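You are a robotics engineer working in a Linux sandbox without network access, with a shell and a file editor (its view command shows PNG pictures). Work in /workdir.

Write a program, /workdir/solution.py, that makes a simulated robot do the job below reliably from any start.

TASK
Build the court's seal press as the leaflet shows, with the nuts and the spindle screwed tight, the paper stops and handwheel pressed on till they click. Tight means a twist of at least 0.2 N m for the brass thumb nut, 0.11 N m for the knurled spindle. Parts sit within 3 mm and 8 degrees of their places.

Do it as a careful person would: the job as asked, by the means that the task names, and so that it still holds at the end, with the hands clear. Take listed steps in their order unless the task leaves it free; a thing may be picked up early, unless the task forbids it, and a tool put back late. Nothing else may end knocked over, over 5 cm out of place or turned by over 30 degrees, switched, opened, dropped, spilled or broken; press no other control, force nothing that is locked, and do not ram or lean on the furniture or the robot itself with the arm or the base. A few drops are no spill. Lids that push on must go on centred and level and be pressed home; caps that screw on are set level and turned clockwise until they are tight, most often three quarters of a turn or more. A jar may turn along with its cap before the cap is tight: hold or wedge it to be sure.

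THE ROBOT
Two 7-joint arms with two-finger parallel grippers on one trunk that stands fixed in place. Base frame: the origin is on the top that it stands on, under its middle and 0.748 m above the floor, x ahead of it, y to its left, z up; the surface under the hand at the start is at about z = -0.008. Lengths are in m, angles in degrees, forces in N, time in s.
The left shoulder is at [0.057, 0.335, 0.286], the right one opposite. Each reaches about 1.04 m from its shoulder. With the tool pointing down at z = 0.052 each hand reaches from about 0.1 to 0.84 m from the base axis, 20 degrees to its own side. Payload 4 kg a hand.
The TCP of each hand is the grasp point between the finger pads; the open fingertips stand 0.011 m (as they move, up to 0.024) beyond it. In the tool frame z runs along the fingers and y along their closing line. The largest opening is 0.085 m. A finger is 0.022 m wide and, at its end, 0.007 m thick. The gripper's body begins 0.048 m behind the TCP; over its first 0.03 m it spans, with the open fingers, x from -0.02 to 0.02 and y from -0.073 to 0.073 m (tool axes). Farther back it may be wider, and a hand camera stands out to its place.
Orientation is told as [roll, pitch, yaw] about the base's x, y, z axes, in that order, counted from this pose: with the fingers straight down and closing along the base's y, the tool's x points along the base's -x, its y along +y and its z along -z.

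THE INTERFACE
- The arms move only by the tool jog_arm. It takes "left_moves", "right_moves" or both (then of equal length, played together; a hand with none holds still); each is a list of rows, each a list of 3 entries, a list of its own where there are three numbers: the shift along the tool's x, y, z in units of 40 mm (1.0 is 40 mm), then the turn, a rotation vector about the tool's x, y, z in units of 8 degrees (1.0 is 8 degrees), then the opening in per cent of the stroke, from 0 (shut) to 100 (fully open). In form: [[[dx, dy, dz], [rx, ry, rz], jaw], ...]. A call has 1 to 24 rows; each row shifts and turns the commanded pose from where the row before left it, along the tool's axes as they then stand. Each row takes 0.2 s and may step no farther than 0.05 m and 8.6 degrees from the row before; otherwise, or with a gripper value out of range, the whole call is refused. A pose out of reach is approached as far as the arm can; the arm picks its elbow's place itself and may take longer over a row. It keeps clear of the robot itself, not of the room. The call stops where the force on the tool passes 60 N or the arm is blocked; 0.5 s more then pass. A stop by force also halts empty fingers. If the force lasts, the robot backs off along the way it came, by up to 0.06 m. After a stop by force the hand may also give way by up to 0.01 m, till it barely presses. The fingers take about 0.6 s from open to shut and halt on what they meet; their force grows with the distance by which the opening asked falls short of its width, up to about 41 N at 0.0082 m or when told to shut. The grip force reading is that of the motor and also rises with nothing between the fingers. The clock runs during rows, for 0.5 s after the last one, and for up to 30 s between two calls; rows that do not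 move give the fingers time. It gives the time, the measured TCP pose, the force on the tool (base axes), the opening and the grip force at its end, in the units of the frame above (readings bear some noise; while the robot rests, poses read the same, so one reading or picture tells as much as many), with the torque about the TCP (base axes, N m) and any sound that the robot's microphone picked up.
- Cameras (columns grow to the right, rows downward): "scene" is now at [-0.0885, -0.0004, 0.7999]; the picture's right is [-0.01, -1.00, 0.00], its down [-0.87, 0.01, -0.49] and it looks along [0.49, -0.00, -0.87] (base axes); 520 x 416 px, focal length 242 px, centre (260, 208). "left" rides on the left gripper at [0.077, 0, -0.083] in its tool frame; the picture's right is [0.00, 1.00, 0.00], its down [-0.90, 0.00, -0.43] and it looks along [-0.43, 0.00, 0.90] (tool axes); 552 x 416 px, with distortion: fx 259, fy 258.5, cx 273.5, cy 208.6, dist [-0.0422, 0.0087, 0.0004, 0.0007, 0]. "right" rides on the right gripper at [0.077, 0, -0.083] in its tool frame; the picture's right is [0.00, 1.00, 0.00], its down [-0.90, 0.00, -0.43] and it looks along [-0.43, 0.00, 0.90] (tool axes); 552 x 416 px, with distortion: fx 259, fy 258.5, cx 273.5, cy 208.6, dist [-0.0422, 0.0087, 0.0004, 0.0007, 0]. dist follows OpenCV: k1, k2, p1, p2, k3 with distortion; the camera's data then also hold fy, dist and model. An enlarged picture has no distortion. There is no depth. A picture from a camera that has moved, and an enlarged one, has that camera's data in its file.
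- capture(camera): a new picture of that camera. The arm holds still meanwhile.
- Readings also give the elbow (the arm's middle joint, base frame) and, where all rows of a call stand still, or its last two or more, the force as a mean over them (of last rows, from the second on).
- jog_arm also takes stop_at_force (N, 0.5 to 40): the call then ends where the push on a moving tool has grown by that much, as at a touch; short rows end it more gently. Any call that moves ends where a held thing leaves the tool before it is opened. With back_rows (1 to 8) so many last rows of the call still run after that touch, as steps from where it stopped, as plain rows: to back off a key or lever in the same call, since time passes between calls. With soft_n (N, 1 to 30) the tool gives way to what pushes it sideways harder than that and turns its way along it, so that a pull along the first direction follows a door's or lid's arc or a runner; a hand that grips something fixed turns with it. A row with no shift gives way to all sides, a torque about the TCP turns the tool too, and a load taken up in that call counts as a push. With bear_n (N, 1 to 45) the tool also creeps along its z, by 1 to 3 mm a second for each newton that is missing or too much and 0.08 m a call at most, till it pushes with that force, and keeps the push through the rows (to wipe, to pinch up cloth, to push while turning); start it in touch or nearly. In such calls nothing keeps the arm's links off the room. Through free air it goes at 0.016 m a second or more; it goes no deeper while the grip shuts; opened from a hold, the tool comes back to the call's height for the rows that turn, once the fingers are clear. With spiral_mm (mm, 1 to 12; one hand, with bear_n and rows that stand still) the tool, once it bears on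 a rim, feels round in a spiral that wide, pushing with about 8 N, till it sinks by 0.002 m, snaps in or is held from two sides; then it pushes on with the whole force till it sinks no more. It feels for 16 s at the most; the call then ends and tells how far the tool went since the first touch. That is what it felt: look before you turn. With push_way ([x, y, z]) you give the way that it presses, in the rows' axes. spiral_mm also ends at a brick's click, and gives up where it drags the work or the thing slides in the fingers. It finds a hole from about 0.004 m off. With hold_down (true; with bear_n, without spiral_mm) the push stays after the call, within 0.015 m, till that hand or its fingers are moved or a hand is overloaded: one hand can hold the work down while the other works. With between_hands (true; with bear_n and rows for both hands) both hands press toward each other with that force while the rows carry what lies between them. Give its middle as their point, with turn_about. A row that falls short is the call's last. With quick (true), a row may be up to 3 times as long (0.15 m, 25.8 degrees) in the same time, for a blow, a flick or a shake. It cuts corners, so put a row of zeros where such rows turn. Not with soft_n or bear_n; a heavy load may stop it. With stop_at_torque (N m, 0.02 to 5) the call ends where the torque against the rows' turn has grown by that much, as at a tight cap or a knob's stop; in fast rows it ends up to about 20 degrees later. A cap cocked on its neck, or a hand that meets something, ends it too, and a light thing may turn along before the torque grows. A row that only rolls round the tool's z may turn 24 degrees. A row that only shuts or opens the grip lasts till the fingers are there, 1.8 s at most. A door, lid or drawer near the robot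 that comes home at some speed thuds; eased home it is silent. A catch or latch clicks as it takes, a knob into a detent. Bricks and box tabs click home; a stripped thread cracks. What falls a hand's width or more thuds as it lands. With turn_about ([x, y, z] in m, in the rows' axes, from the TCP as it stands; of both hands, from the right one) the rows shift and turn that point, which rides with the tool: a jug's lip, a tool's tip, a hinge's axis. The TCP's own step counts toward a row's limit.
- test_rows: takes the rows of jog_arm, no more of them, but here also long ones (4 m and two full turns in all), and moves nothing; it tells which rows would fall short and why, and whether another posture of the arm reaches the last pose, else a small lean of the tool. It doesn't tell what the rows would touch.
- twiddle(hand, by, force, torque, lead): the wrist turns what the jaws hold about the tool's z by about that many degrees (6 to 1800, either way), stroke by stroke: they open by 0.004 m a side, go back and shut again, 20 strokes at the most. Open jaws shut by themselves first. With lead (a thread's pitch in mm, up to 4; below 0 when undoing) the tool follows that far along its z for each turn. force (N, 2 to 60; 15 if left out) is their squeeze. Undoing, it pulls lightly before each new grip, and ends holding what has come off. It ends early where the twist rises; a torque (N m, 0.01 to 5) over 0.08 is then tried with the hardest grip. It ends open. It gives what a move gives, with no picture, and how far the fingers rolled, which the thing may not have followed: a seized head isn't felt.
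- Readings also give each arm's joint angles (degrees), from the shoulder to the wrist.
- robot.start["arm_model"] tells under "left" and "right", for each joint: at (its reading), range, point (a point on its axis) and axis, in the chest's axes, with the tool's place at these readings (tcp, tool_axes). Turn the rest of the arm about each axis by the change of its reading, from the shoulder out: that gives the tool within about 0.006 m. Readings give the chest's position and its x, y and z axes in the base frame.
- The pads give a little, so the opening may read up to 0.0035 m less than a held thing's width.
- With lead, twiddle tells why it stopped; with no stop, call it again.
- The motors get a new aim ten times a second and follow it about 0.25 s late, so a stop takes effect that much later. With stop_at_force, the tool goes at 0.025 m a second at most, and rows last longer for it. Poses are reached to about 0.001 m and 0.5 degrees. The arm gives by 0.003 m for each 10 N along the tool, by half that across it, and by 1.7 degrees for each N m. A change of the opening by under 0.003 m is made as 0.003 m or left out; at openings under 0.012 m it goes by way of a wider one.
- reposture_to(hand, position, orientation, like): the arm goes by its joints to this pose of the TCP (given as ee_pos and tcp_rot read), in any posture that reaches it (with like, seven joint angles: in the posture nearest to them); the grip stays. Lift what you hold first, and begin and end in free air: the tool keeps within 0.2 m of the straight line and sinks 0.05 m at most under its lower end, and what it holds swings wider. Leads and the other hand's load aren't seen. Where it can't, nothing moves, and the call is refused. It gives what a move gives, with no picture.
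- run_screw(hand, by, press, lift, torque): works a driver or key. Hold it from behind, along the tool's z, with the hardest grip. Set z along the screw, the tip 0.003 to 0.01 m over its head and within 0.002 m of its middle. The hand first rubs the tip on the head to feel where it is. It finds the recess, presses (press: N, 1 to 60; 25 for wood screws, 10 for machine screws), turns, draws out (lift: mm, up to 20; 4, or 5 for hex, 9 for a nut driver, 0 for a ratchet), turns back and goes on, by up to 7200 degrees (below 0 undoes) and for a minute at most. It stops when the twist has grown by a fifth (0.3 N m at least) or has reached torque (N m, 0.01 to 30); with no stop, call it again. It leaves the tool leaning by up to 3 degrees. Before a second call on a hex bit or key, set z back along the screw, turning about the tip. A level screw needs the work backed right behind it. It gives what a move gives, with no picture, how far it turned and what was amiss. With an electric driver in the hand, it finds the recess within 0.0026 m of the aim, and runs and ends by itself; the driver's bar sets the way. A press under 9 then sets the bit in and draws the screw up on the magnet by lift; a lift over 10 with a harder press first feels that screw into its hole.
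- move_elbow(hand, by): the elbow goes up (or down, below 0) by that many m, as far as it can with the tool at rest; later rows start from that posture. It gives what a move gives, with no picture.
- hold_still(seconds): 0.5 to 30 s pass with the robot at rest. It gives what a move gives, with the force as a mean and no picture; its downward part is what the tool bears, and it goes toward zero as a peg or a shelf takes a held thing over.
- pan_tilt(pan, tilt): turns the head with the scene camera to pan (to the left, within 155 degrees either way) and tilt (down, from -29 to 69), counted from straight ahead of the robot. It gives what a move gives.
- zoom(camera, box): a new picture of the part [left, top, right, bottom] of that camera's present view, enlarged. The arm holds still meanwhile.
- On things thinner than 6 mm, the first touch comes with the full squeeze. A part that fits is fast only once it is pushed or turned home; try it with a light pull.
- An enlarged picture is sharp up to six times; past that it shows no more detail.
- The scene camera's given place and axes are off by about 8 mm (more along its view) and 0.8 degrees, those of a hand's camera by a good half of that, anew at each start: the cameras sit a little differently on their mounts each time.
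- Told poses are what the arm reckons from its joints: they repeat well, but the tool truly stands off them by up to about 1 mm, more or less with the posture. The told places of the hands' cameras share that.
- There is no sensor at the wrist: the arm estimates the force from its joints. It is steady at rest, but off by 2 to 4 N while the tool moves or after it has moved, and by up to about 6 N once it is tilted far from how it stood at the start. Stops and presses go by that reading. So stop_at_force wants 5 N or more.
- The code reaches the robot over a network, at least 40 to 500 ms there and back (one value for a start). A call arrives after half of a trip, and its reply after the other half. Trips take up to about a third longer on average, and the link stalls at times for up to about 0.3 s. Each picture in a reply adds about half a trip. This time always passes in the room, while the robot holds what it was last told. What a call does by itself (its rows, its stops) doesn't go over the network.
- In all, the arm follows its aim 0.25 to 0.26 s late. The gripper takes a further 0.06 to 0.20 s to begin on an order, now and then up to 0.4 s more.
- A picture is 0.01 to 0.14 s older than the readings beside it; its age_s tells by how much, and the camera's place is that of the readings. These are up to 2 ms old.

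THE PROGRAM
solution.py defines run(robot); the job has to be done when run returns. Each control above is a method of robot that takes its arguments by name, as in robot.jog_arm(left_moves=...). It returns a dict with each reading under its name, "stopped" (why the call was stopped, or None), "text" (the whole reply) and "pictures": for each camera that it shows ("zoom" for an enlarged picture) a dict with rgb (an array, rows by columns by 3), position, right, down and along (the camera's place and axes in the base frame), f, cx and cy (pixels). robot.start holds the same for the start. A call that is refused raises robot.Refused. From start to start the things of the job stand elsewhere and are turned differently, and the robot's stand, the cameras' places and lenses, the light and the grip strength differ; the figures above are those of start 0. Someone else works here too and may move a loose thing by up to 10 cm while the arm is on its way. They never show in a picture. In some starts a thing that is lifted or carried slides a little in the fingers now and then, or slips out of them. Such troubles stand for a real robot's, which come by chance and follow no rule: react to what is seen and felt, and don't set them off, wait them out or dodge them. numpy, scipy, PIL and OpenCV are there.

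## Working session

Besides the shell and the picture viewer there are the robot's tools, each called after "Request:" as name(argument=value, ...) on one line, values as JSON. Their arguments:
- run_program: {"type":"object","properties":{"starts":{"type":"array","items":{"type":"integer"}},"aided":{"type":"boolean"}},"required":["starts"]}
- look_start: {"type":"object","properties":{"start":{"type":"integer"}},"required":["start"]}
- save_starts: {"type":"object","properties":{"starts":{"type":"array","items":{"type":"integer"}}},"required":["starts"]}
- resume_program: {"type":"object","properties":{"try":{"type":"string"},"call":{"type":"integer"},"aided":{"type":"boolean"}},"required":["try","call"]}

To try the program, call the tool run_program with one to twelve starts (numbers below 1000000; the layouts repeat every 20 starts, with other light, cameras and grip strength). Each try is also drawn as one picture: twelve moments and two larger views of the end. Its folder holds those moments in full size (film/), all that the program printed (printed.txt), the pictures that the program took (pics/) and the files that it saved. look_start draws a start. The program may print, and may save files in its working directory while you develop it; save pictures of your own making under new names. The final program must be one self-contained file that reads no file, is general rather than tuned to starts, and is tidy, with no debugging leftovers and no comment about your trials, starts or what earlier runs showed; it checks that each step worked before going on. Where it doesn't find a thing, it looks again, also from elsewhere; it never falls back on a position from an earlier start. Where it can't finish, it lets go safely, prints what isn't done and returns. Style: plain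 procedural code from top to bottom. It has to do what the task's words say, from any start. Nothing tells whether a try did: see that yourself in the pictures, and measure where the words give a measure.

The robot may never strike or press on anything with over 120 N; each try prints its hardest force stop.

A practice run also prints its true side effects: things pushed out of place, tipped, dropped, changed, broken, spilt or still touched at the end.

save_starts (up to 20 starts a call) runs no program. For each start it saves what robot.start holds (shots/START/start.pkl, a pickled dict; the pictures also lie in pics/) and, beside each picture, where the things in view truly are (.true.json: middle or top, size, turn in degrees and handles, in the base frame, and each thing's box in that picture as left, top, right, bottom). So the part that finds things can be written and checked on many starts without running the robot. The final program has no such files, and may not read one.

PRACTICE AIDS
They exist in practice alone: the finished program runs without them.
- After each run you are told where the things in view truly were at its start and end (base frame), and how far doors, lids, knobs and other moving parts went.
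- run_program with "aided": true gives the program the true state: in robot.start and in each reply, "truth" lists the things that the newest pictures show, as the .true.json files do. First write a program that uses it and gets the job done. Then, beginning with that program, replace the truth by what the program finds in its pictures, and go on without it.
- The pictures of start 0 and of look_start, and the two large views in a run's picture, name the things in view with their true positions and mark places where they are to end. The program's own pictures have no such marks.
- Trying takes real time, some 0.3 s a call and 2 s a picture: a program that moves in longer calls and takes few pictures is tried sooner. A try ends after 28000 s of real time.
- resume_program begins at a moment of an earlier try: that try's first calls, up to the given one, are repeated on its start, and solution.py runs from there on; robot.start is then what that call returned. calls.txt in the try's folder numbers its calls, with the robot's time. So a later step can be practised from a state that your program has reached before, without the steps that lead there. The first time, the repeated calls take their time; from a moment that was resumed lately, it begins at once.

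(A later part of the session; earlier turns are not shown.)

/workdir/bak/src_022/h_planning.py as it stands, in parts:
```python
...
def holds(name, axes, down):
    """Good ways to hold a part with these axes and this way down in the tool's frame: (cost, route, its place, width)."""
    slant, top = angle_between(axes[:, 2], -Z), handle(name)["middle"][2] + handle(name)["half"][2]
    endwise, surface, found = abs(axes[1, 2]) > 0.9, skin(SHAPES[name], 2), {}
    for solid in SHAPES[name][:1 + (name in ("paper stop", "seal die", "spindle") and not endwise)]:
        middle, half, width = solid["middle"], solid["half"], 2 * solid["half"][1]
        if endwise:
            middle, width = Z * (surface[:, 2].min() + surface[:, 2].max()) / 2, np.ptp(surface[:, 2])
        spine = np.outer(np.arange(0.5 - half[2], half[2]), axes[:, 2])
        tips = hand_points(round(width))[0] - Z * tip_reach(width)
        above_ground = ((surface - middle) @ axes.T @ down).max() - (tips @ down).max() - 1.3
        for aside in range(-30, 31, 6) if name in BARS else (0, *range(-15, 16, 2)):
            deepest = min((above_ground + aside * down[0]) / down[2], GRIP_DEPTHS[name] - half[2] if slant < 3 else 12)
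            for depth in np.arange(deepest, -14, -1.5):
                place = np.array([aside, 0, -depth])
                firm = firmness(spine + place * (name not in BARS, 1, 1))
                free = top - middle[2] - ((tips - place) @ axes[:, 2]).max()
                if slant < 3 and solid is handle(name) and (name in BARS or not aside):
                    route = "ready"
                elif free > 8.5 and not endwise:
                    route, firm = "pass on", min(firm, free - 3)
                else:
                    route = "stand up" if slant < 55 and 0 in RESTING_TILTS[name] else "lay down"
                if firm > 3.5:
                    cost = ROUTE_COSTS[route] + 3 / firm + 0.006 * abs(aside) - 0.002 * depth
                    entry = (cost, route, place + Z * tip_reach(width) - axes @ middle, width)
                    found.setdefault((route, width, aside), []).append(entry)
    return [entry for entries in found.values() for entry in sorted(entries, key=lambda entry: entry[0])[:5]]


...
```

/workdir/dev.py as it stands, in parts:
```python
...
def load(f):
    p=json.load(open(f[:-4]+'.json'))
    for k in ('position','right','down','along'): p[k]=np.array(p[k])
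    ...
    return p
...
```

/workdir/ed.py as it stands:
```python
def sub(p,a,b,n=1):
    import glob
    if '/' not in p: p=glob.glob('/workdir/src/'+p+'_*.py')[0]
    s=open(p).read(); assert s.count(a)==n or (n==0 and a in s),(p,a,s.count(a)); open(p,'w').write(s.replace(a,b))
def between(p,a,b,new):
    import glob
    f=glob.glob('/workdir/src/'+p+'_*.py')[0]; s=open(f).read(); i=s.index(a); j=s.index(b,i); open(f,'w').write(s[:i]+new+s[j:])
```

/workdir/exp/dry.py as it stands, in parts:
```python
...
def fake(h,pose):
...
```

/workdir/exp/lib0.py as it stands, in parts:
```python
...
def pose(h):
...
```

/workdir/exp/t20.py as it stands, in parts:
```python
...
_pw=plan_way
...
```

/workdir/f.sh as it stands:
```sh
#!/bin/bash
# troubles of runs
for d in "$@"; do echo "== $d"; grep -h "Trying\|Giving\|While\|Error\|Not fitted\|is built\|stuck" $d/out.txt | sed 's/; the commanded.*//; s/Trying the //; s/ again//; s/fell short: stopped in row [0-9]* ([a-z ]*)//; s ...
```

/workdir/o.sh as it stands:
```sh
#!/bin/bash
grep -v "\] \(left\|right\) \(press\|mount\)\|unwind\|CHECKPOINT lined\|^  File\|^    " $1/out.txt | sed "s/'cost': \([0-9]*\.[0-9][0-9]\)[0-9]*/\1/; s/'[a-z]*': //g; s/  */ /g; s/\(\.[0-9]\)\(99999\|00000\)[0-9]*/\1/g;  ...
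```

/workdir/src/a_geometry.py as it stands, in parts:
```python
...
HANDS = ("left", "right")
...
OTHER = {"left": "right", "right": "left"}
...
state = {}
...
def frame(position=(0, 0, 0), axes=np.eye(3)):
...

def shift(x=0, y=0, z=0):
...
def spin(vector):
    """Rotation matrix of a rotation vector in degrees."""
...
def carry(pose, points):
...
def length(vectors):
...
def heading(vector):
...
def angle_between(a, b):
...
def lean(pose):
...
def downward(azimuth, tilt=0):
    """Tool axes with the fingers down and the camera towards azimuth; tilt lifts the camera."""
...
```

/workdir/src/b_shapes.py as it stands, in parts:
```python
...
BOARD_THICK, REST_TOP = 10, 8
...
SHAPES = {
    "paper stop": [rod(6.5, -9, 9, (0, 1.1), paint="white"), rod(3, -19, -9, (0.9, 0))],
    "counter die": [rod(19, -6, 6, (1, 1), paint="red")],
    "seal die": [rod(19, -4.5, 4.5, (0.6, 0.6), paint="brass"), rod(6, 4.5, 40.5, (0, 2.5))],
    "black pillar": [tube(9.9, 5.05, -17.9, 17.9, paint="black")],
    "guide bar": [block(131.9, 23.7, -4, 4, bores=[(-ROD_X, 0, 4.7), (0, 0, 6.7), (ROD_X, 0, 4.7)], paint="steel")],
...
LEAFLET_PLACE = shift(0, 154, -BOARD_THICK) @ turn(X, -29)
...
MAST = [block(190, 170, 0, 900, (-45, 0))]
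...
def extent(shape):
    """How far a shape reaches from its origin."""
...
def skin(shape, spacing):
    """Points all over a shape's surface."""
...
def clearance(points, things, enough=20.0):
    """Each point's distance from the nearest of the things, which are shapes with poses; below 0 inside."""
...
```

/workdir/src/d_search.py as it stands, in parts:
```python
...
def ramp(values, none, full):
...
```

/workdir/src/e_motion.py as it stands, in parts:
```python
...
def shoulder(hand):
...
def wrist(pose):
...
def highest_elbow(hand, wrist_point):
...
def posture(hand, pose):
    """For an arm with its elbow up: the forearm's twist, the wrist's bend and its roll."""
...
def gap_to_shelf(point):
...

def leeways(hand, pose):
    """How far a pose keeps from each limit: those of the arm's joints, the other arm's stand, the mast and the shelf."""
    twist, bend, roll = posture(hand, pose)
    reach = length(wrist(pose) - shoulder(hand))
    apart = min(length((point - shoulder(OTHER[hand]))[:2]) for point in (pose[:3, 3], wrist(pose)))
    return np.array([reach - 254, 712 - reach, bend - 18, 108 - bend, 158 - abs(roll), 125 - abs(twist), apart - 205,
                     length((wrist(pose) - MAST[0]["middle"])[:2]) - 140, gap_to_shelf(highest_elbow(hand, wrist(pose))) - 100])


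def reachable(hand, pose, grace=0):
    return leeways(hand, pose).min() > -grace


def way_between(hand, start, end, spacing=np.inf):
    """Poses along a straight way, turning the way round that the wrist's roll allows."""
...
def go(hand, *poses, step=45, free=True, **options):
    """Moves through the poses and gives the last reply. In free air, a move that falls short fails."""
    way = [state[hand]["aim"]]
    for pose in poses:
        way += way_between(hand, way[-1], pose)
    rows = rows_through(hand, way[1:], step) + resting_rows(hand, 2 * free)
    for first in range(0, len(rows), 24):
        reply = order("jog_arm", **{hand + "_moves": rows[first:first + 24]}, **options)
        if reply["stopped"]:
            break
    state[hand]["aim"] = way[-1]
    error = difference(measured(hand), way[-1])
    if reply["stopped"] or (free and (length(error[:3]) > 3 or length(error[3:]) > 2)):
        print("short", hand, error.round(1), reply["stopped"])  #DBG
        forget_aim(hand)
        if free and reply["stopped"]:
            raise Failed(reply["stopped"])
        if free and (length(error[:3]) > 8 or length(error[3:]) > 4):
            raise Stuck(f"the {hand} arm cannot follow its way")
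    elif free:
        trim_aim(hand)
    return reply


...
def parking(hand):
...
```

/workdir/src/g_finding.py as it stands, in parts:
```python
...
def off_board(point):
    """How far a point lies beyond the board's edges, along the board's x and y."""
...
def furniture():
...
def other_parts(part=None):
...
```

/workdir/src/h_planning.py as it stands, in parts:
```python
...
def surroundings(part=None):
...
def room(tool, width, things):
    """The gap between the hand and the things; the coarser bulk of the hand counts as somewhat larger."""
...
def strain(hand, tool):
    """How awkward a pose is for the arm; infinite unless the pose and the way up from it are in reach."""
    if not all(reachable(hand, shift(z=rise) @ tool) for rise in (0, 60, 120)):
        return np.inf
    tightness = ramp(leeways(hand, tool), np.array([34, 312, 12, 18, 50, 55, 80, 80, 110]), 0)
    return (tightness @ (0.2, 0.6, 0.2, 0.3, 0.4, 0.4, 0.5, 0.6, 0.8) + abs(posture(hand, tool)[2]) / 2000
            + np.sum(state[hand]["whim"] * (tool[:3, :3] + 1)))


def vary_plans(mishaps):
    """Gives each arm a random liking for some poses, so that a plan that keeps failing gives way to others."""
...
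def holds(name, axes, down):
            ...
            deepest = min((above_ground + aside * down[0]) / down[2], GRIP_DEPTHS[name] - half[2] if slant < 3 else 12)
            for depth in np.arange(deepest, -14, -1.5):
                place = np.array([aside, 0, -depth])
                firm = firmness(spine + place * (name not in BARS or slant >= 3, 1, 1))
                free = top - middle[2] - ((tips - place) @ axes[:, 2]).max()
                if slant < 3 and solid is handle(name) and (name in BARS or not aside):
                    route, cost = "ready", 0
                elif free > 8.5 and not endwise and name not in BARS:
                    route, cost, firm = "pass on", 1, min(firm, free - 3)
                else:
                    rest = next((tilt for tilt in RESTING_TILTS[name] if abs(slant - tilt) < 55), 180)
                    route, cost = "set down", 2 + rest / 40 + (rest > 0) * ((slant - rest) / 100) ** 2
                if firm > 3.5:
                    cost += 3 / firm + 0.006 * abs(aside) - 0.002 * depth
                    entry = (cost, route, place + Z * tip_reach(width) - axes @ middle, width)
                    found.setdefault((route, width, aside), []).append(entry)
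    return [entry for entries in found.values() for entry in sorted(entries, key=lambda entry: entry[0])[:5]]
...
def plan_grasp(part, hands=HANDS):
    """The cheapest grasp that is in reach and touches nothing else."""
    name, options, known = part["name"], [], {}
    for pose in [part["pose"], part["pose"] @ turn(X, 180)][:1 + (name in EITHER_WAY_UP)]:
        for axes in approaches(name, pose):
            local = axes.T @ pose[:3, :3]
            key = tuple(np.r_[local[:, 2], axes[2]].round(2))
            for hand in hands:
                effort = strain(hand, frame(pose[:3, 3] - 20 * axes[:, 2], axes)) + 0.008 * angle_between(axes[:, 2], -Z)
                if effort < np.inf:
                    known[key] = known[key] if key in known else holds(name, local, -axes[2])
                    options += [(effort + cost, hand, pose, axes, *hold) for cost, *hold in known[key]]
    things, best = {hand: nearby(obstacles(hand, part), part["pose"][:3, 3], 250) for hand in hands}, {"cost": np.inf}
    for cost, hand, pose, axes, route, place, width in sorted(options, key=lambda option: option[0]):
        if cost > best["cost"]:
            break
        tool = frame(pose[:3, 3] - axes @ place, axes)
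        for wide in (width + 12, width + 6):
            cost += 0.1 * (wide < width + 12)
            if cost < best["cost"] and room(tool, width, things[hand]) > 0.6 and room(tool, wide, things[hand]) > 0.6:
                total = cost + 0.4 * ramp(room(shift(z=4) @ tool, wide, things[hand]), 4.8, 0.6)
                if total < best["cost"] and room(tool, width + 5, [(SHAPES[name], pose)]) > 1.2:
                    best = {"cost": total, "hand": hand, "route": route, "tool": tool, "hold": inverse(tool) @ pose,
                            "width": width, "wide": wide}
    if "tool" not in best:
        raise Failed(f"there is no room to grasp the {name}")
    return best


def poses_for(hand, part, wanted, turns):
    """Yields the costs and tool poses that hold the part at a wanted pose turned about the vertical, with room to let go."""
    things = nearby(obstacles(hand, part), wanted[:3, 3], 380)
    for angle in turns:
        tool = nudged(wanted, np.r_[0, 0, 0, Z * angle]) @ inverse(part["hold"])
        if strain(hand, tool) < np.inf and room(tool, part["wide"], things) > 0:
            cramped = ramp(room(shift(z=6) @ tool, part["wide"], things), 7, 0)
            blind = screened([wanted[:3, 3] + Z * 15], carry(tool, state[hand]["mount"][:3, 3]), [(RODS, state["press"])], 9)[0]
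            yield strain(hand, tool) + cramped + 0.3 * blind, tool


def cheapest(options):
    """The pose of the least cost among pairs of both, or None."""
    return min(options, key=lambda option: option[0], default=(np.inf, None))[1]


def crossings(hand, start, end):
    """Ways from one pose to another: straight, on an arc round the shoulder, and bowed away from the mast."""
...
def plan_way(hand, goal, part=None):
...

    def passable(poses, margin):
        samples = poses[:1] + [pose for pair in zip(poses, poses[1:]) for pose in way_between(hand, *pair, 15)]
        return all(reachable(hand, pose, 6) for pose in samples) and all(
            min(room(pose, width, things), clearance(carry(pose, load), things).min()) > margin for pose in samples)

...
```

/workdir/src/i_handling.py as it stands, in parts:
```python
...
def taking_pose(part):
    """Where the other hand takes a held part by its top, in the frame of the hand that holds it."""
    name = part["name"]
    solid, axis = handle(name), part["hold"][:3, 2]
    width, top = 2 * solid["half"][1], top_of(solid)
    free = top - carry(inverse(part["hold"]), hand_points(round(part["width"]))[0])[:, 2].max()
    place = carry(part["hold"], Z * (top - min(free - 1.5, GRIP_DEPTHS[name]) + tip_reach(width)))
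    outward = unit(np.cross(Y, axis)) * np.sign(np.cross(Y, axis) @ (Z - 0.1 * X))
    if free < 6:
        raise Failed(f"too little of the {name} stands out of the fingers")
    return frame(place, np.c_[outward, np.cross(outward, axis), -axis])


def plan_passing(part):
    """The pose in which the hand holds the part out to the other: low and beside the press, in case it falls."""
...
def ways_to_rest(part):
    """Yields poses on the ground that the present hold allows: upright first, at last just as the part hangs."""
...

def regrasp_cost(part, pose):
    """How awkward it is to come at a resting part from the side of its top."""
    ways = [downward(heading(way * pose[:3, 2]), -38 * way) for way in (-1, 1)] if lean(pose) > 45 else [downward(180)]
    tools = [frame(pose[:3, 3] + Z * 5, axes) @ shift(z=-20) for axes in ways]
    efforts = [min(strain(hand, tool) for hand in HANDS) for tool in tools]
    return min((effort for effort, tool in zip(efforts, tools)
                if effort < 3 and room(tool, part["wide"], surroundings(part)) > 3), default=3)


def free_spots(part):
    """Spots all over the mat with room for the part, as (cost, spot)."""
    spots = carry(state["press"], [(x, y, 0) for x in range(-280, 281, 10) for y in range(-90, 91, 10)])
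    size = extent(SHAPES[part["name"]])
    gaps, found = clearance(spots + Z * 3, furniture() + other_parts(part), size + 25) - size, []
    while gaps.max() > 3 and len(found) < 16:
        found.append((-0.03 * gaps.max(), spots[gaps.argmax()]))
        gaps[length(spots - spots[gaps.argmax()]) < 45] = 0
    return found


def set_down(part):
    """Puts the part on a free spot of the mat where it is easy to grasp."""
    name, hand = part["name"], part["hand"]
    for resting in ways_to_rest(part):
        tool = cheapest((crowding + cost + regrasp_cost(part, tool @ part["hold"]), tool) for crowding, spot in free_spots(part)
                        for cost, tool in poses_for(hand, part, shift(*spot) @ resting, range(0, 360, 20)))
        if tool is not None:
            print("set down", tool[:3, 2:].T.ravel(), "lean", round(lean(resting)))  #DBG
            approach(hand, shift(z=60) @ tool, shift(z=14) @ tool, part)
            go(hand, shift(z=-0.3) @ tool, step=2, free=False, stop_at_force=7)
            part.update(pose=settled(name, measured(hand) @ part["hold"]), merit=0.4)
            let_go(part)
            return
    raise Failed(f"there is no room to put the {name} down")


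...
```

```bash
cd /workdir && kill 7162; pkill -f exp/flip.py; python - <<'E'
from ed import *
between('e','def leeways','def reachable','''def leeways(hand, pose):
    """How far a pose keeps from each limit: those of the arm's joints, the other arm's stand, the mast and the shelf."""
    twist, bend, roll = posture(hand, pose)
    reach = length(wrist(pose) - shoulder(hand))
    to_stand = min(length((point - shoulder(OTHER[hand]))[:2]) for point in (pose[:3, 3], wrist(pose)))
    to_mast = length((wrist(pose) - MAST[0]["middle"])[:2])
    return np.array([reach - 254, 712 - reach, bend - 18, 108 - bend, 158 - abs(roll), 125 - abs(twist),
                     (to_stand - 225) / 5, (to_mast - 145) / 3, gap_to_shelf(highest_elbow(hand, wrist(pose))) - 100])


''')
sub('h','np.array([34, 312, 12, 18, 50, 55, 80, 80, 110])','np.array([34, 312, 12, 18, 50, 55, 14, 25, 110])')
sub('h','''                if total < best["cost"] and room(tool, width + 5, [(SHAPES[name], pose)]) > 1.2:''','''                if (total < best["cost"] and room(tool, width + 5, [(SHAPES[name], pose)]) > 1.2
                        and room(shift(z=60) @ tool, wide, things[hand]) > 4):''')
sub('h','''        if strain(hand, tool) < np.inf and room(tool, part["wide"], things) > 0:
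''','''        if strain(hand, tool) < np.inf and all(room(shift(z=8 * gap) @ tool, part["wide"], things) > gap for gap in (0, 8)):
''')
between('i','def free_spots','def set_down','''def free_spots(part):
    """Spots all over the mat and beside the board with room for the part, as (cost, spot)."""
    spots = carry(state["press"], [(x, y, 0) for x in range(-420, 421, 10) for y in range(-90, 141, 10)])
    size, beyond = extent(SHAPES[part["name"]]), np.array([off_board(spot).max() for spot in spots])
    gaps = np.minimum(clearance(spots + Z * 3, furniture() + other_parts(part), size + 25), np.abs(beyond)) - size
    found = []
    while gaps.max() > 3 and len(found) < 24:
        best = gaps.argmax()
        outside = beyond[best] > 0
        found.append((0.5 * outside - 0.03 * gaps[best], spots[best] - outside * BOARD_THICK * Z))
        gaps[length(spots - spots[best]) < 55] = 0
    return found


''')
E
cat > exp/flipall.sh <<'E'
for a in "$@"; do PYTHONPATH=$PYTHONPATH:. python -W ignore exp/flip.py "$(echo ${a%:*} | tr _ ' ')" ${a#*:}; done
E
timeout 570 bash exp/flipall.sh counter_die:180 counter_die:90 handwheel:90 > v/flip.txt 2>&1;  cat v/flip.txt | awk '{n=gsub(/S[0-9]* /,"&")} /</||n>2' | cut -c1-250; wc -l v/flip.txt
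```

```text
5 counter die [-141. -135.    6.] lS45 (326,-239)^90 lS (406,6)^90 lS38 (277,-239)^0 l 17s
6 counter die [ 25. -54.  22.] rS (394,39)^180 rS38 (375,382)^90 lS38 (274,-214)^0 l 23s
8 counter die [-41. -46.  22.] rS (352,-49)^180 rS37 (316,343)^90 lS38 (392,-421)^0 rS7 (354,-51)^0 <the counter die cannot be turned upright.> r 28s
9 counter die [183.  51.   6.] rS45 (419,236)^90 lS38 (351,-407)^0 rS15 (271,129)^0 r 18s
10 counter die [301. -92.   6.] rS38 (483,269)^90 lS8 (317,95)^90 lS38 (317,29)^0 l 14s
11 counter die [-245.  -10.    6.] lS45 (367,-58)^90 lS38 (335,-291)^0 rS22 (371,-43)^0 r 14s
13 counter die [-157. -128.    6.] lS45 (384,-43)^90 lS38 (274,-250)^0 rS15 (387,-86)^0 r 14s
14 counter die [173.  51.   6.] rS37 (351,369)^90 lS38 (347,-364)^0 rS15 (273,-128)^0 rS15 (273,-128)^0 <the counter die cannot be turned upright.> l 23s
18 counter die [-66.  51.  22.] lS37 (357,-388)^90 rS15 (205,-140)^90 rS38 (285,167)^0 r 13s
19 counter die [-290.  -63.    6.] lS45 (400,-77)^90 lS (399,276)^90 lS38 (261,-183)^0 l 13s
4 counter die [292.  -7.  19.] rS22 (347,134)^90 rS8 (347,132)^90 lS38 (228,-130)^0 l 15s
12 counter die [ 236. -149.    9.] rS30 (400,38)^90 rS8 (403,35)^90 rS (403,37)^90 rS (403,37)^90 <the counter die cannot be turned upright.> lS38 (294,-406)^0 rS15 (403,37)^0 r 34s
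13 counter die [-157. -128.   17.] lS22 (387,34)^90 lS38 (278,-247)^0 rS15 (387,-86)^0 r 18s
4 handwheel [292.  -7.  27.] rS22 (343,-38)^90 rS38 (348,475)^0 lS7 (181,-72)^0 l 14s
10 handwheel [301. -92.  27.] rS30 (285,71)^90 rS (284,69)^90 rS (284,69)^90 rS (284,69)^90 <the handwheel cannot be turned upright.> lS38 (426,166)^0 l 21s
16 handwheel [-100.   24.   27.] lS (378,70)^90 lS38 (337,-300)^0 rS23 (366,-130)^0 r 16s
60 v/flip.txt
```

```bash
cd /workdir && timeout 575 bash exp/flipall.sh paper_stop:180 seal_die:108 spindle:73 guide_bar:0 > v/flip.txt 2>&1;  cat v/flip.txt | awk '{n=gsub(/S[0-9]* /,"&")} /</||n>2' | cut -c1-250; wc -l v/flip.txt; grep "seal die" v/flip.txt | head -8
```

```text
8 paper stop [-114.  126.    9.] lP <the paper stop cannot be passed on.> (349,11)^180 lP <the paper stop cannot be passed on.> (352,11)^180 lP <the paper stop cannot be passed on.> (352,11)^180 lP <the paper stop cannot be passed on.> GIVEUP 67s
15 paper stop [127.  78.   9.] rP <the paper stop cannot be passed on.> (271,102)^180 lP8 (pc2.05) 38s
16 paper stop [ 44. -29.  25.] lP <the paper stop cannot be passed on.> (360,262)^180 lP8 (pc1.59) 42s
18 paper stop [-275.  122.    9.] lP <the paper stop cannot be passed on.> (391,55)^180 lP <the paper stop cannot be passed on.> (390,55)^180 lP <the paper stop cannot be passed on.> (390,55)^180 lP <the paper stop cannot be passed on.> GIVEUP 63s
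12 seal die [ 236. -149.    9.] <there is no room to grasp the seal die.> <there is no room to grasp the seal die.> <there is no room to grasp the seal die.> <there is no room to grasp the seal die.> GIVEUP 4s
16 spindle [ 44. -29.  30.] <there is no room to grasp the spindle.> <there is no room to grasp the spindle.> <there is no room to grasp the spindle.> <there is no room to grasp the spindle.> GIVEUP 68s
1 guide bar [296. -63.  11.] <there is no room to grasp the guide bar.> <there is no room to grasp the guide bar.> <there is no room to grasp the guide bar.> <there is no room to grasp the guide bar.> GIVEUP 3s
4 guide bar [-277.   20.    4.] lS22 (238,488)^0 lS15 (296,484)^0 lS15 (296,484)^0 lS15 (296,484)^0 <the guide bar cannot be turned upright.> lS15 (296,484)^0 lS15 (296,484)^0 lS15 (296,484)^0 lS15 (296,484)^0 <the guide bar cannot be turned upright.
5 guide bar [-141. -135.    4.] lS45 (303,421)^0 lS15 (363,419)^0 lS8 (432,416)^0 l 3s
9 guide bar [244. -70.  14.] rS30 (229,-449)^0 rS22 (226,-449)^0 rS22 (226,-449)^0 rS22 (226,-449)^0 <the guide bar cannot be turned upright.> rS22 (226,-449)^0 rS22 (226,-449)^0 rS22 (226,-449)^0 rS22 (226,-449)^0 <the guide bar cannot be turned upr
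10 guide bar [301. -92.   4.] rS30 (180,-500)^0 rS30 (180,-500)^0 rS30 (180,-500)^0 rS30 (180,-500)^0 <the guide bar cannot be turned upright.> rS30 (180,-500)^0 rS30 (180,-500)^0 rS30 (180,-500)^0 rS30 (180,-500)^0 <the guide bar cannot be turned up
11 guide bar [-311. -109.    4.] lS38 (276,417)^0 lS30 (276,425)^0 lS15 (340,415)^0 lS15 (340,415)^0 <the guide bar cannot be turned upright.> lS15 (340,415)^0 lS15 (340,415)^0 lS15 (340,415)^0 lS15 (340,415)^0 <the guide bar cannot be turned upright
13 guide bar [-157. -128.    4.] lS15 (336,414)^0 lS15 (336,414)^0 lS15 (336,414)^0 lS15 (336,414)^0 <the guide bar cannot be turned upright.> lS15 (336,414)^0 lS15 (336,414)^0 lS15 (336,414)^0 lS15 (336,414)^0 <the guide bar cannot be turned upright
80 v/flip.txt
0 seal die [ 90. -74.  19.] lP3 8s
1 seal die [  8. 116.  19.] lP4 5s
2 seal die [-157.  -66.   19.] lP12 4s
3 seal die [-273.  -84.   19.] lP34 3s
4 seal die [292.  -7.  19.] rP19 4s
5 seal die [-141. -135.   18.] lP48 5s
6 seal die [ 25. -54.  36.] lP4 5s
7 seal die [ 83. 101.  19.] rP3 5s
```

```bash
cd /workdir && python - <<'E'
from ed import *
between('i','def regrasp_cost','            print("set down"','''def regrasp_cost(part, pose):
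    """How awkward it is to come at a resting part from the side of its top; infinite where it would lie on something."""
    if clearance(carry(pose, skin(SHAPES[part["name"]], 6)), furniture() + other_parts(part)).min() < 3:
        return np.inf
    ways = [downward(heading(way * pose[:3, 2]), -38 * way) if lean(pose) > 45 else downward(heading(way * pose[:3, 0]))
            for way in (-1, 1)]
    tools = [frame(pose[:3, 3] + Z * 5, axes) @ shift(z=-20) for axes in ways]
    efforts = [min(strain(hand, tool) for hand in HANDS) for tool in tools]
    return min((effort for effort, tool in zip(efforts, tools)
                if effort < 3 and room(tool, part["wide"], surroundings(part)) > 2), default=3)


def free_spots(part):
    """Spots all over the mat and beside the board with room for the part, as (cost, spot)."""
    spots = carry(state["press"], [(x, y, 0) for x in range(-420, 421, 10) for y in range(-90, 141, 10)])
    size, beyond = extent(SHAPES[part["name"]]), np.array([off_board(spot).max() for spot in spots])
    gaps = np.minimum(clearance(spots + Z * 3, furniture() + other_parts(part), 50), np.abs(beyond)) - min(size, 25)
    found = []
    while gaps.max() > 3 and len(found) < 24:
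        best = gaps.argmax()
        outside = beyond[best] > 0
        if not 0 < beyond[best] < size:
            found.append((0.5 * outside - 0.03 * gaps[best], spots[best] - outside * BOARD_THICK * Z))
        gaps[length(spots - spots[best]) < 55] = 0
    return found


def set_down(part):
    """Puts the part on a free spot where it is easy to grasp."""
    name, hand = part["name"], part["hand"]
    for resting in ways_to_rest(part):
        tool = cheapest((crowding + cost + regrasp_cost(part, tool @ part["hold"]), tool) for crowding, spot in free_spots(part)
                        for cost, tool in poses_for(hand, part, shift(*spot) @ resting, range(0, 360, 20)))
        if tool is not None:
''')
sub('h','''    """The pose of the least cost among pairs of both, or None."""
    return min(options, key=lambda option: option[0], default=(np.inf, None))[1]''','''    """The pose of the least finite cost among pairs of both, or None."""
    return min([(np.inf, None), *options], key=lambda option: option[0])[1]''')
E
cat > exp/t21.py <<'E'
import sys; sys.argv=['x']; exec(open('exp/dry.py').read().split("def one")[0])
P=builtins.print
def print(*a):
    if a[0]=='passing at': LOG.append(a[-1])
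def one(s):
    state.clear(); state.update(pickle.load(open(f'/workdir/st/state{s}.pkl','rb'))); state['reading']={}; state.update(dice=np.random.default_rng(0),clicked=False,mirages=[]); state['leaflet']=state['press']@LEAFLET_PLACE
    for h in HANDS: fake(h,parking(h)); state[h]['way out']=None
    vary_plans(0); out=''
    for h in HANDS:
        LOG.clear()
        for sl in (60,75,90,105,120,135,150,165,180,-150,-120,-90,-75):
            axes=spin(Y*(180-sl)); part={'name':'paper stop','hand':h,'width':6,'hold':frame(Z*20+axes[:,2]*20,axes)}
            try: plan_passing(part)
            except Failed: LOG.append('-')
        out+=f'{s} {h[0]} '+' '.join(f'{x:>5}' for x in LOG)+'\n'
    return out
from multiprocessing import Pool
P('    '+' '.join(f'{x:>5}' for x in (60,75,90,105,120,135,150,165,180,-150,-120,-90,-75)))
with Pool(2) as p:
    for l in p.imap(one,[8,17,4,9]): P(l,end='')
E
PYTHONPATH=$PYTHONPATH:. timeout 500 python -W ignore exp/t21.py
```

```text
       60    75    90   105   120   135   150   165   180  -150  -120   -90   -75
8 l     -  0.64  0.73  0.74  0.88  1.05   1.3  1.45     -  0.68  0.47  0.49  0.52
8 r     -  0.66  0.68  0.73  0.75  0.79  1.11  1.45     -  0.81  0.69  0.49  0.52
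17 l     -  0.57  0.65  0.79  1.11  1.31  1.79  2.02     -  0.91  0.76  0.61  0.56
17 r     -  0.53  0.61  0.67  0.73  0.88  1.19  1.51  2.09  0.85  0.68  0.54  0.43
4 l     -  0.57  0.68  0.87  0.93   1.2  1.32  1.47     -  0.73  0.63  0.52  0.55
4 r     -  0.59  0.63  0.74  0.77  0.86  1.06  1.28  1.52  0.82  0.72  0.54  0.57
9 l     -  0.63  0.69   0.8  0.85  1.05  1.27  1.45     -  0.62  0.47  0.49  0.52
9 r     -  0.69  0.75  0.89  0.95  0.99  1.21   1.5     -  0.94  0.76  0.67  0.69
```

```bash
cd /workdir && python - <<'E'
from ed import *
sub('i','(Z - 0.1 * X)','(Z + 2 * X)')
E
PYTHONPATH=$PYTHONPATH:. timeout 500 python -W ignore exp/t21.py
```

```text
       60    75    90   105   120   135   150   165   180  -150  -120   -90   -75
8 l     -  0.64  0.73  0.74  1.19  1.58     -  1.25  0.79  0.68  0.47  0.49  0.52
8 r     -  0.66  0.68  0.73  1.19  1.44     -  1.15  0.96  0.81  0.69  0.49  0.52
17 l     -  0.57  0.65  0.79   1.3  1.49     -  1.78  1.38  0.91  0.76  0.61  0.56
17 r     -  0.53  0.61  0.67  1.25  1.58     -  1.64  1.27  0.85  0.68  0.54  0.43
4 l     -  0.57  0.68  0.87  1.22  1.57     -  1.28  0.82  0.73  0.63  0.52  0.55
4 r     -  0.59  0.63  0.74  1.25  1.67     -  1.35   1.0  0.82  0.72  0.54  0.57
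9 l     -  0.63  0.69   0.8  1.19  1.58     -  1.22   0.8  0.62  0.47  0.49  0.52
9 r     -  0.69  0.75  0.89  1.37  1.64     -  1.26  1.25  0.94  0.76  0.67  0.69
```

```bash
cd /workdir && python - <<'E'
from ed import *
sub('i','(Z + 2 * X)','(Z + 0.3 * X)')
sub('h','''                    route, cost, firm = "pass on", 1, min(firm, free - 3)''','''                    route, firm = "pass on", min(firm, free - 3)
                    cost = 1 + 0.6 * ramp(angle_between(axes[:, 2], spin(Y * 25) @ Z), 60, 0)''')
E
timeout 575 bash exp/flipall.sh paper_stop:180 guide_bar:0 bridge:0 > v/flip.txt 2>&1;  cat v/flip.txt | awk '{n=gsub(/S[0-9]* /,"&")} /</||n>2||/pc/' | cut -c1-250; wc -l v/flip.txt
```

```text
13 paper stop [-157. -128.   -1.] lP22 (pc1.4) 18s
19 paper stop [-290.  -63.    9.] lP22 (pc1.38) 25s
1 guide bar [296. -63.  11.] <there is no room to grasp the guide bar.> <there is no room to grasp the guide bar.> <there is no room to grasp the guide bar.> <there is no room to grasp the guide bar.> GIVEUP 3s
18 bridge [-249.  -62.    6.] <there is no room to grasp the bridge.> <there is no room to grasp the bridge.> <there is no room to grasp the bridge.> <there is no room to grasp the bridge.> GIVEUP 3s
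60 v/flip.txt
```

```bash
cd /workdir && ./f.sh runs/02[0-3]_* | grep -v "is built" | cut -c1-110 | awk '/^==/{printf "\n%s ",substr($2,6)} !/^==/{sub(/^\[[0-9]* [0-9]*s\] /,""); printf "| %s ",substr($0,1,48)}' | cut -c1-420
```

```text
020_start0 
021_start0 | thumb nut: the thumb nut is not where it was see | thumb nut: the thumb nut is not where it was see | thumb nut: the thumb nut has slipped. | spindle: the left hand : the held thing left the 
022_start21 | seal die: the seal die is not where it was seen. | brass pillar: the left hand fell short: out of r | brass pillar: the left hand fell short: out of r | brass pillar: the left hand : the held thing lef | brass pillar: the left hand fell short: out of r | brass pillar: the left hand : the held thing lef | thumb nut: the right hand : the held thing left  | thumb nut: the thumb nut cannot be turned uprigh 
022_start22 | paper stop: there is no room to put the paper st | paper stop: there is no room to put the paper st | paper stop: there is no room to put the paper st | paper stop: there is no room to put the paper st | paper stop: there is no room to put the paper st | paper stop: there is no room to put the paper st | paper stop: there is no room to put the paper st | paper stop: there is no room to put the paper st 
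022_start24 | paper stop: the left hand fell short: out of rea | paper stop: there is no room to put the paper st | paper stop: there is no room to put the paper st | paper stop: there is no room to put the paper st | paper stop: there is no room to put the paper st | paper stop: there is no room to put the paper st | paper stop: there is no room to put the paper st | paper stop: there is no room to put the paper st 
022_start27 | paper stop: the right hand fell short: out of re | paper stop: there is no room to put the paper st | paper stop: there is no room to put the paper st | paper stop: there is no room to put the paper st | paper stop: there is no room to put the paper st | paper stop: there is no room to put the paper st | paper stop: there is no room to put the paper st | paper stop: there is no room to put the paper st 
022_start28 | paper stop: the right hand : the held thing left | paper stop: the paper stop is not on its seat. | paper stop: the paper stop is not where it was s | paper stop: the paper stop is not to be found. | paper stop: the paper stop is not to be found. | paper stop: the left hand fell short: out of rea | paper stop: the paper stop is not where it was s | paper stop: the left hand finds no clear way. | paper s
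022_start30 | paper stop: the paper stop has moved. | black pillar: there is no room to fit the black  | thumb nut: the left hand fell short: out of reac | thumb nut: the thumb nut cannot be turned uprigh | thumb nut: the left hand fell short: out of reac 
022_start34 | paper stop: the left hand : the held thing left  | black pillar: the right hand fell short: out of  | black pillar: the right hand fell short: out of  | black pillar: the right hand fell short: out of  | black pillar: the right hand fell short: out of  | black pillar: the right hand fell short: out of  | black pillar: the right hand finds no clear way. | black pillar: the right hand fell short: out of  
022_start36 | paper stop: there is no room to put the paper st | paper stop: there is no room to put the paper st | paper stop: there is no room to put the paper st | paper stop: there is no room to put the paper st | paper stop: there is no room to put the paper st | paper stop: there is no room to put the paper st | paper stop: there is no room to put the paper st | paper stop: there is no room to put the paper st 
023_start41 | thumb nut: the thumb nut has moved. | thumb nut: stopped in row 8 (left hand): the hel | thumb nut: the thumb nut cannot be turned uprigh | stuck right | thumb nut: the right hand finds no clear way. | stuck right | thumb nut: the right hand finds no clear way. | stuck right | thumb nut: the right hand finds no clear way. | stuck right | thumb nut: the right hand finds no clear way. | stuck right | thum
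023_start42 | seal die: the seal die is not where it was seen. | brass pillar: stopped in row 8 (left hand): the  | brass pillar: stopped in row 12 (left hand): the | thumb nut: stopped in row 7 (right hand): the he | thumb nut: the thumb nut is not where it was see 
023_start43 | seal die: the seal die is not where it was seen. 
023_start44 | paper stop: stopped in row 18 (right hand): the  | paper stop: the paper stop has moved. | black pillar: stopped in row 5 (right hand): the | black pillar: stopped in row 3 (right hand): the | black pillar: stopped in row 3 (right hand): the 
023_start47 
023_start48 | guide bar: stopped in row 4 (left hand): the hel | spindle: stopped in row 6 (left hand): the held  
023_start49 | spindle: stopped in row 11 (right hand): the arm | spindle: stopped in row 8 (right hand): the arm  | spindle: stopped in row 3 (right hand): the arm  | stuck right 
023_start51 
023_start52 
023_start56 | seal die: stopped in row 7 (left hand): the held | seal die: stopped in row 8 (left hand): the held | thumb nut: the thumb nut has moved. | thumb nut: stopped in row 5 (right hand): the he | spindle: the spindle does not go down. 
023_start57 
023_start59 | black pillar: the black pillar has moved. | guide bar: the fingers missed the guide bar. | guide bar: the fingers missed the guide bar. | brass pillar: stopped in row 6 (right hand): the 
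```

```bash
cd /workdir && for d in runs/02[1-3]_*; do awk -v d=${d#runs/} '/^[0-9]+ t=.*held thing left/{match($0,/\| [lr] \[[^]]*\]/); printf "\n%s %s %s prev %s",d,$1,substr($0,RSTART,RLENGTH),prev; f=1; next} /^[0-9]+ t=/{match($0,/\| [lr] \[[^]]*\]/); prev=substr($0,RSTART+3,RLENGTH-3)} f&&/# (inspect|seat)/{match($0,/tilt.*/); printf " -> %s %s %s %s",$3,$4,$5,substr($0,RSTART,8); f=0}' $d/log.txt; done | sed 's/  */ /g'
```

```text
021_start0 537 | l [380.2 191.8 83.1] prev [380.6 191.4 35. ] -> left spindle 0.3 tilt 73
022_start21 358 | l [ 262.4 -167. 138.4] prev [ 221.3 -311.4 94.3] -> brass pillar 0.07 tilt 0
022_start21 392 | l [ 275.2 -111.2 143.3] prev [ 247.4 -210.3 93.5] -> brass pillar 0.08 tilt 0
022_start21 519 | r [ 386.4 -142.9 139.5] prev [ 433.1 -263.9 78.8] -> right thumb nut tilt 180
022_start28 61 | r [171.6 -72.3 320.1] prev [ 176.7 -121.6 320.1] -> left paper stop tilt 90
022_start34 103 | l [284.5 262.3 109.3] prev [291. 360.9 75.7] -> left paper stop tilt 90
023_start41 479 | l [418.8 -98.7 83.9] prev [ 433.1 -263.5 79.6] -> left thumb nut tilt 90
023_start41 764 | l [192.4 -95.5 94.3] prev [192.8 -95.7 31.6] -> left thumb nut tilt 0
023_start42 315 | l [363.3 38.6 139. ] prev [386.7 93.6 98. ] -> brass pillar 0.01 tilt 90
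023_start42 338 | l [332.7 153.1 112.1] prev [267.3 116.7 87.5] -> right brass pillar tilt 90
023_start42 533 | r [316.3 -88.7 162.2] prev [257.8 52.2 83. ] -> thumb nut 0.11 tilt 0
023_start48 283 | l [359.1 180.8 82.5] prev [359. 181.6 37.2] -> left guide bar tilt 0
023_start48 546 | l [281.3 178.4 94.2] prev [281.9 178.2 33.1] -> left spindle 0.45 tilt 73
023_start56 192 | l [ 235.9 -128.5 141.3] prev [ 236. -128.6 60. ] -> left seal die tilt 0
023_start56 210 | l [ 235.7 -129.6 141. ] prev [ 236.4 -129.4 59.8] -> left seal die tilt 0
023_start56 514 | r [ 242.5 -331.8 86. ] prev [ 242.8 -331.7 36.1] -> right thumb nut tilt 0
023_start59 363 | r [334.5 165.4 95.9] prev [333.7 165.4 36.1] -> left brass pillar tilt 90
```

```bash
cd /workdir && time PYTHONPATH=$PYTHONPATH:. python -W ignore exp/dry.py 0
```

```text
 0 lP8 rP8 r l lP22,(pc1.45) r l l r r l l23 lP8 r  T=38
 1 lP22 rP15 r r l r l l rP23 r lS7,l lS14,l lP15 l  T=42
 2 lS8,lP8 rP8 l r r r l l <there is no room to grasp the brass pillar.>,GIVEUP[91s] r r rS15,r lS,lP[13s] l  T=142
 3 rP15 lP52 l l r r l r rP52 r lS22,l rS15,r lS15,lP8[18s] l  T=56
 4 lP23 rP15 lS22,l l lP7 l r r l r l l lS22,lP l  T=43
 5 lP15 rP7 r r lP15 rP7 l r rP r r rS15,r lP l  T=45
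 6 lP rP23 l l r rP52 l r rP22 r lS15,l l lP30 l  T=39
 7 lP15 rS,rP8 l r l rP22 l l r r l l rP l  T=43
 8 rP rS38,rP22 r rS23,r r l l l rP15 r lS23,l rS30,r lP8 l  T=44
 9 lS30,lP8 rP22 l l lP15 rP23,(pc1.37) l r r r l r rP22 l  T=41
10 rP rP8 r rS15,r l rP22 l r rP15 r lS2,l rS15,r lP l  T=51
11 lP8 rP15 r rS22,r rP22 lP30 l l rP53 r r rS15,r lP22 l  T=53
12 lP22 rP52 l l rP52 lP1 l l rP22 r rS15,r l23 lP r  T=46
13 lP22 rP8 r l r r l l rP22 r r rS15,r rS,rP[14s] l  T=50
14 lS15,lP8 rP12 r l r lP60 l r r r lS7,l l lP r  T=46
15 lP8 rP15 r l r lP15,(pc1.74) l l rP15 r r r lP r  T=41
16 lP8 rS30,rP8 l l l rP52 l r rP r lS15,l rS22,r lP8 r  T=48
17 lP15 lP r l lP7,(pc1.5) rP15 l r r r r l42 lP8 r  T=41
18 lP15 rP15 r l r l l l rP53 r lS8,l rS22,r lP r  T=43
19 lP23 rP15 r r l rP53 l l l r lS7,l r43 lP l  T=40
real	8m16.761s
user	16m23.888s
sys	0m0.220s
```

```bash
cd /workdir && python - <<'E'
from ed import *
sub('e','(to_stand - 225) / 5, (to_mast - 145) / 3','(to_stand - 205) / 3, (to_mast - 135) / 3')
sub('h','np.array([34, 312, 12, 18, 50, 55, 14, 25, 110])','np.array([34, 312, 12, 18, 50, 55, 25, 28, 110])')
sub('h','spin(Y * 25) @ Z), 60, 0)','spin(Y * 25) @ Z), 35, 0)')
between('h','    def passable','    raise Stuck','''    def passable(poses, margin, grace):
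        samples = poses[:1] + [pose for pair in zip(poses, poses[1:]) for pose in way_between(hand, *pair, 15)]
        return all(reachable(hand, pose, grace) for pose in samples) and all(
            min(room(pose, width, things), clearance(carry(pose, load), things).min()) > margin for pose in samples)

    for margin, grace in ((12, 2), (12, 6), (2, 6)):
        for height in (0, 110, 140, 170, 200, 240, 320):
            first, last = (shift(z=max(height - pose[2, 3], 0)) @ pose for pose in (start, goal))
            for across in crossings(hand, first, last):
                if passable([first, *across], margin, grace):
                    return [first, *across, goal]
''')
E
time PYTHONPATH=$PYTHONPATH:. python -W ignore exp/dry.py 0 2 3 6 8 11 12 14 19
```

```text
 2 lS8,lP8 rP8 l r r r l l lP38,<stuck left> r r rS15,r lS,lP[13s] l  T=57
 3 rP15 lP52 l l r r l r rP52 r lS22,l l rP22[14s] l  T=49
 6 lP rP23 l l r rP52 l r rP53 r r l lP30 l  T=35
 8 rP rS38,rP22 r l r l l l l r lS23,l rS30,r lP8 l  T=41
11 lP8 rP15 r l rP52 lP30 l l rP53 r r rS15,r lP22 l  T=56
12 lP22 rP52 l l rP52 lP1 l l rP22 r l l23 lP r  T=45
14 lS15,lP8 rP20 r l r lP60 l r r r lS7,l l lP r  T=48
19 lP23 rP15 r r l rP53 l l l r lS7,l r43 lP l  T=43
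real	3m9.076s
user	6m12.279s
sys	0m0.211s
```

```bash
cd /workdir && ./o.sh runs/023_start52 | grep -A1 "inspect.*pillar" | grep -v "^--" | cut -c1-160; cat > exp/t22.py <<'E'
import sys; B=sys.argv[1:]; sys.argv=['x']; exec(open('exp/dry.py').read().split("if __name__")[0])
np.set_printoptions(precision=2,suppress=True,linewidth=200)
def print(*a):
    if a[0]=='grasp': builtins.print({k:(round(float(v),2) if k=='cost' else v) for k,v in a[1].items() if k in('cost','hand','route')},*a[2:])
    elif a[0] in('passing at','stuck'): builtins.print('    ',*a)
one((int(B[0]),0))
E
PYTHONPATH=$PYTHONPATH:. python -W ignore exp/t22.py 12 & PYTHONPATH=$PYTHONPATH:. python -W ignore exp/t22.py 2 > v/t.txt; wait; cat v/t.txt
```

```text
[199 349s] inspect right black pillar 0.61 lean 0.3 moved [0.4 -0.64 -0.7 ] settle [0. 0. 0.16] TRUE err [0.3 0.6 0.1] tilt 0
[199 349s] grasp {1.47, 'right', 'pass on', 19.8, 31.8} [0.5 0. 0.87 3. 0. 25.83] tilt 30
[243 432s] inspect left black pillar 0.47 lean 90.4 moved [1.69 2.78 -7.33] settle [0. 0. -0.63] TRUE err [-0.7 0. -0.4] tilt 90
[243 432s] grasp {1.67, 'left', 'pass on', 19.8, 31.8} [0.99 0. 0.13 5. 0. 23.03] tilt 7
[319 567s] inspect left brass pillar 0.51 lean 0.4 moved [-0.45 -0.05 -0.68] settle [0. 0. 0.11] TRUE err [-0.2 0.4 0.1] tilt 0
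[319 567s] grasp {0.27, 'left', 'ready', 19.8, 31.8} [0. 0. -1. 0. 0. 22.23] tilt 0
[347 609s] inspect right brass pillar 0.63 lean 89.8 moved [1.69 -0.64 -0.15] settle [0. 0. 0.46] TRUE err [0.2 0.7 0.6] tilt 90
[347 609s] grasp {1.61, 'right', 'pass on', 19.8, 31.8} [-0.92 0. 0.38 -11. 0. 22.41] tilt 22
{'cost': 1.78, 'hand': 'left', 'route': 'pass on'} [ 0.92  0.   -0.38 21.93 -0.   12.64] tilt 22
     passing at [ -0.  -0.  -1. 300. 180. 130.] [-0.46  0.8  -0.38] 0.54
{'cost': 2.35, 'hand': 'right', 'route': 'pass on'} [-0.61 -0.    0.79 -3.52  0.   34.43] tilt 52
     passing at [ -0.24   0.91  -0.34 380.   180.   130.  ] [ 0.25 -0.92 -0.3 ] 0.75
{'cost': 0.82, 'hand': 'left', 'route': 'ready'} [ 0.   -0.   -1.    0.    0.   22.88] tilt 0
{'cost': 0.79, 'hand': 'left', 'route': 'ready'} [-0.  0. -1.  0.  0. 45.] tilt 0
{'cost': 1.8, 'hand': 'right', 'route': 'pass on'} [ 0.79  0.    0.61  9.    0.   24.33] tilt 52
     passing at [  0.     0.64  -0.77 380.    90.   190.  ] [-0.   -1.   -0.04] 0.94
{'cost': 1.43, 'hand': 'left', 'route': 'pass on'} [ 0.92 -0.    0.38  9.    0.   22.83] tilt 1
     passing at [  0.13  -0.48  -0.87 300.   180.   260.  ] [-0.26  0.96 -0.13] 0.87
{'cost': 0.62, 'hand': 'left', 'route': 'ready'} [-0.    0.   -1.   -0.    0.   21.17] tilt 0
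{'cost': 0.28, 'hand': 'left', 'route': 'ready'} [-0.    0.   -1.   -0.    0.   22.23] tilt 0
{'cost': 1.63, 'hand': 'right', 'route': 'pass on'} [-0.92 -0.    0.38 -9.    0.   23.08] tilt 22
     passing at [   0.      0.87   -0.5   380.   -180.    130.  ] [-0.   -0.79 -0.61] 0.6
{'cost': 0.48, 'hand': 'right', 'route': 'ready'} [ 0.    0.   -1.    0.    0.   18.83] tilt 0
{'cost': 1.26, 'hand': 'left', 'route': 'ready'} [ 0.   -0.   -1.    0.   -0.   21.07] tilt 0
{'cost': 0.54, 'hand': 'left', 'route': 'ready'} [ 0.    0.   -1.    0.    0.   21.07] tilt 23
{'cost': 1.51, 'hand': 'left', 'route': 'pass on'} [ 1.   -0.    0.   24.    0.   12.54] tilt 0
     passing at [  -0.     -0.64   -0.77  380.   -180.    130.  ] [-0.    0.77 -0.64] 0.63
{'cost': 0.43, 'hand': 'right', 'route': 'ready'} [-0.    0.   -1.    0.    0.   16.42] tilt 0
{'cost': 4.54, 'hand': 'left', 'route': 'set down'} [ 0.    1.    0.   -0.    5.   19.41] tilt 8
{'cost': 1.73, 'hand': 'left', 'route': 'pass on'} [ -0.99  -0.     0.13 -20.88   0.    22.68] tilt 8
     passing at [ -0.    -0.87  -0.5  380.   180.   130.  ] [ 0.    0.61 -0.79] 0.42
{'cost': 1.57, 'hand': 'right', 'route': 'pass on'} [ -0.99   0.     0.13 -20.88   0.    22.74] tilt 8
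     passing at [  0.     0.64  -0.77 380.    90.   130.  ] [ 0.   -0.84 -0.54] 0.67
{'cost': 0.83, 'hand': 'left', 'route': 'ready'} [ 0.   -0.   -1.    0.   -0.   22.88] tilt 0
{'cost': 0.22, 'hand': 'right', 'route': 'ready'} [-0.  0. -1.  0. -0. 45.] tilt 0
{'cost': 0.75, 'hand': 'right', 'route': 'ready'} [ 0.   -0.   -1.    0.    0.   31.23] tilt 0
{'cost': 0.46, 'hand': 'right', 'route': 'ready'} [-0.   -0.   -1.    0.    0.   31.23] tilt 0
{'cost': 0.7, 'hand': 'left', 'route': 'ready'} [ 0.    0.   -1.    0.    0.   21.17] tilt 0
{'cost': 0.32, 'hand': 'left', 'route': 'ready'} [ 0.   -0.   -1.    0.    0.   22.23] tilt 0
{'cost': 3.18, 'hand': 'left', 'route': 'pass on'} [-0.79  0.    0.61 -3.    0.   26.06] tilt 38
     passing at [ -0.    -0.98  -0.17 380.    90.   130.  ] [-0.    0.74 -0.68] 0.75
     stuck left
{'cost': 0.45, 'hand': 'right', 'route': 'ready'} [ 0.    0.   -1.    0.   -0.   18.83] tilt 0
{'cost': 0.87, 'hand': 'right', 'route': 'ready'} [-0.   -0.   -1.   -0.   -0.   21.07] tilt 0
{'cost': 2.41, 'hand': 'right', 'route': 'set down'} [-0.26  0.   -0.97  1.41 -0.   19.47] tilt 15
{'cost': 0.41, 'hand': 'right', 'route': 'ready'} [-0.   -0.   -1.    0.   -0.   21.07] tilt 0
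{'cost': 4.62, 'hand': 'left', 'route': 'set down'} [-1.    0.   -0.    0.    0.   18.05] tilt 0
{'cost': 1.28, 'hand': 'left', 'route': 'pass on'} [ -1.     0.    -0.   -24.     0.    12.54] tilt 0
     passing at [ -0.    -0.77  -0.64 380.   180.   130.  ] [-0.    0.64 -0.77] 0.43
{'cost': 0.9, 'hand': 'left', 'route': 'ready'} [ 0.   -0.   -1.    0.    0.   16.42] tilt 0
```

```bash
cd /workdir && cat > exp/t23.py <<'E'
import sys; B=sys.argv[1:]; sys.argv=['x']; exec(open('exp/dry.py').read().split("if __name__")[0]); P=builtins.print
np.set_printoptions(precision=2,suppress=True,linewidth=200)
src=open('exp/t20.py').read(); exec(src[src.index('_pw='):src.index('one((')])
one((int(B[0]),0))
E
PYTHONPATH=$PYTHONPATH:. python -W ignore exp/t23.py 2
```

```text
STUCK left [   0.61   -0.06   -0.79  454.93 -340.41   77.2 ] [ -0.    -0.98  -0.17 380.    90.   130.  ]
140 ends 16.0 16.0
    [ 84.  64.  49.  29.  70.  44.  38. 111. 607.] [4, 16, 11, 5, 16, 16, 16, 16, 16, -6, 16, 16, 16, 16, 16, 16, 16] [16, 5, -6, 10, 16, 16, 16, 16]
    [ 84.  44.  51.  21.  65.  44.  51. 123. 605.] [4, 16, 13, 16, -9, 16, 16, 16, 16, 11, 16, 16, 16, 16, 16, 16, 16] [-9, -9, -9, 9, 16, 16, 16, 16]
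240 ends -14.40866323333389 16.0
    [ 72.  45.  60.  26.  63.  47.  38. 111. 629.] [16, 16, 16, 16, 16, 16, 16, 16, 16, 16, 16, 16, 16, 16, 16, 16, 16] [16, 16, 16, 16, 16, 16, 16, 16]
    [ 72.  25.  63.  15.  59.  47.  51. 123. 622.] [16, 16, 16, 16, 16, 16, 16, 16, 16, 16, 16, 16, 16, 16, 16, 16, 16] [16, 16, 16, 16, 16, 16, 16, 16]
```

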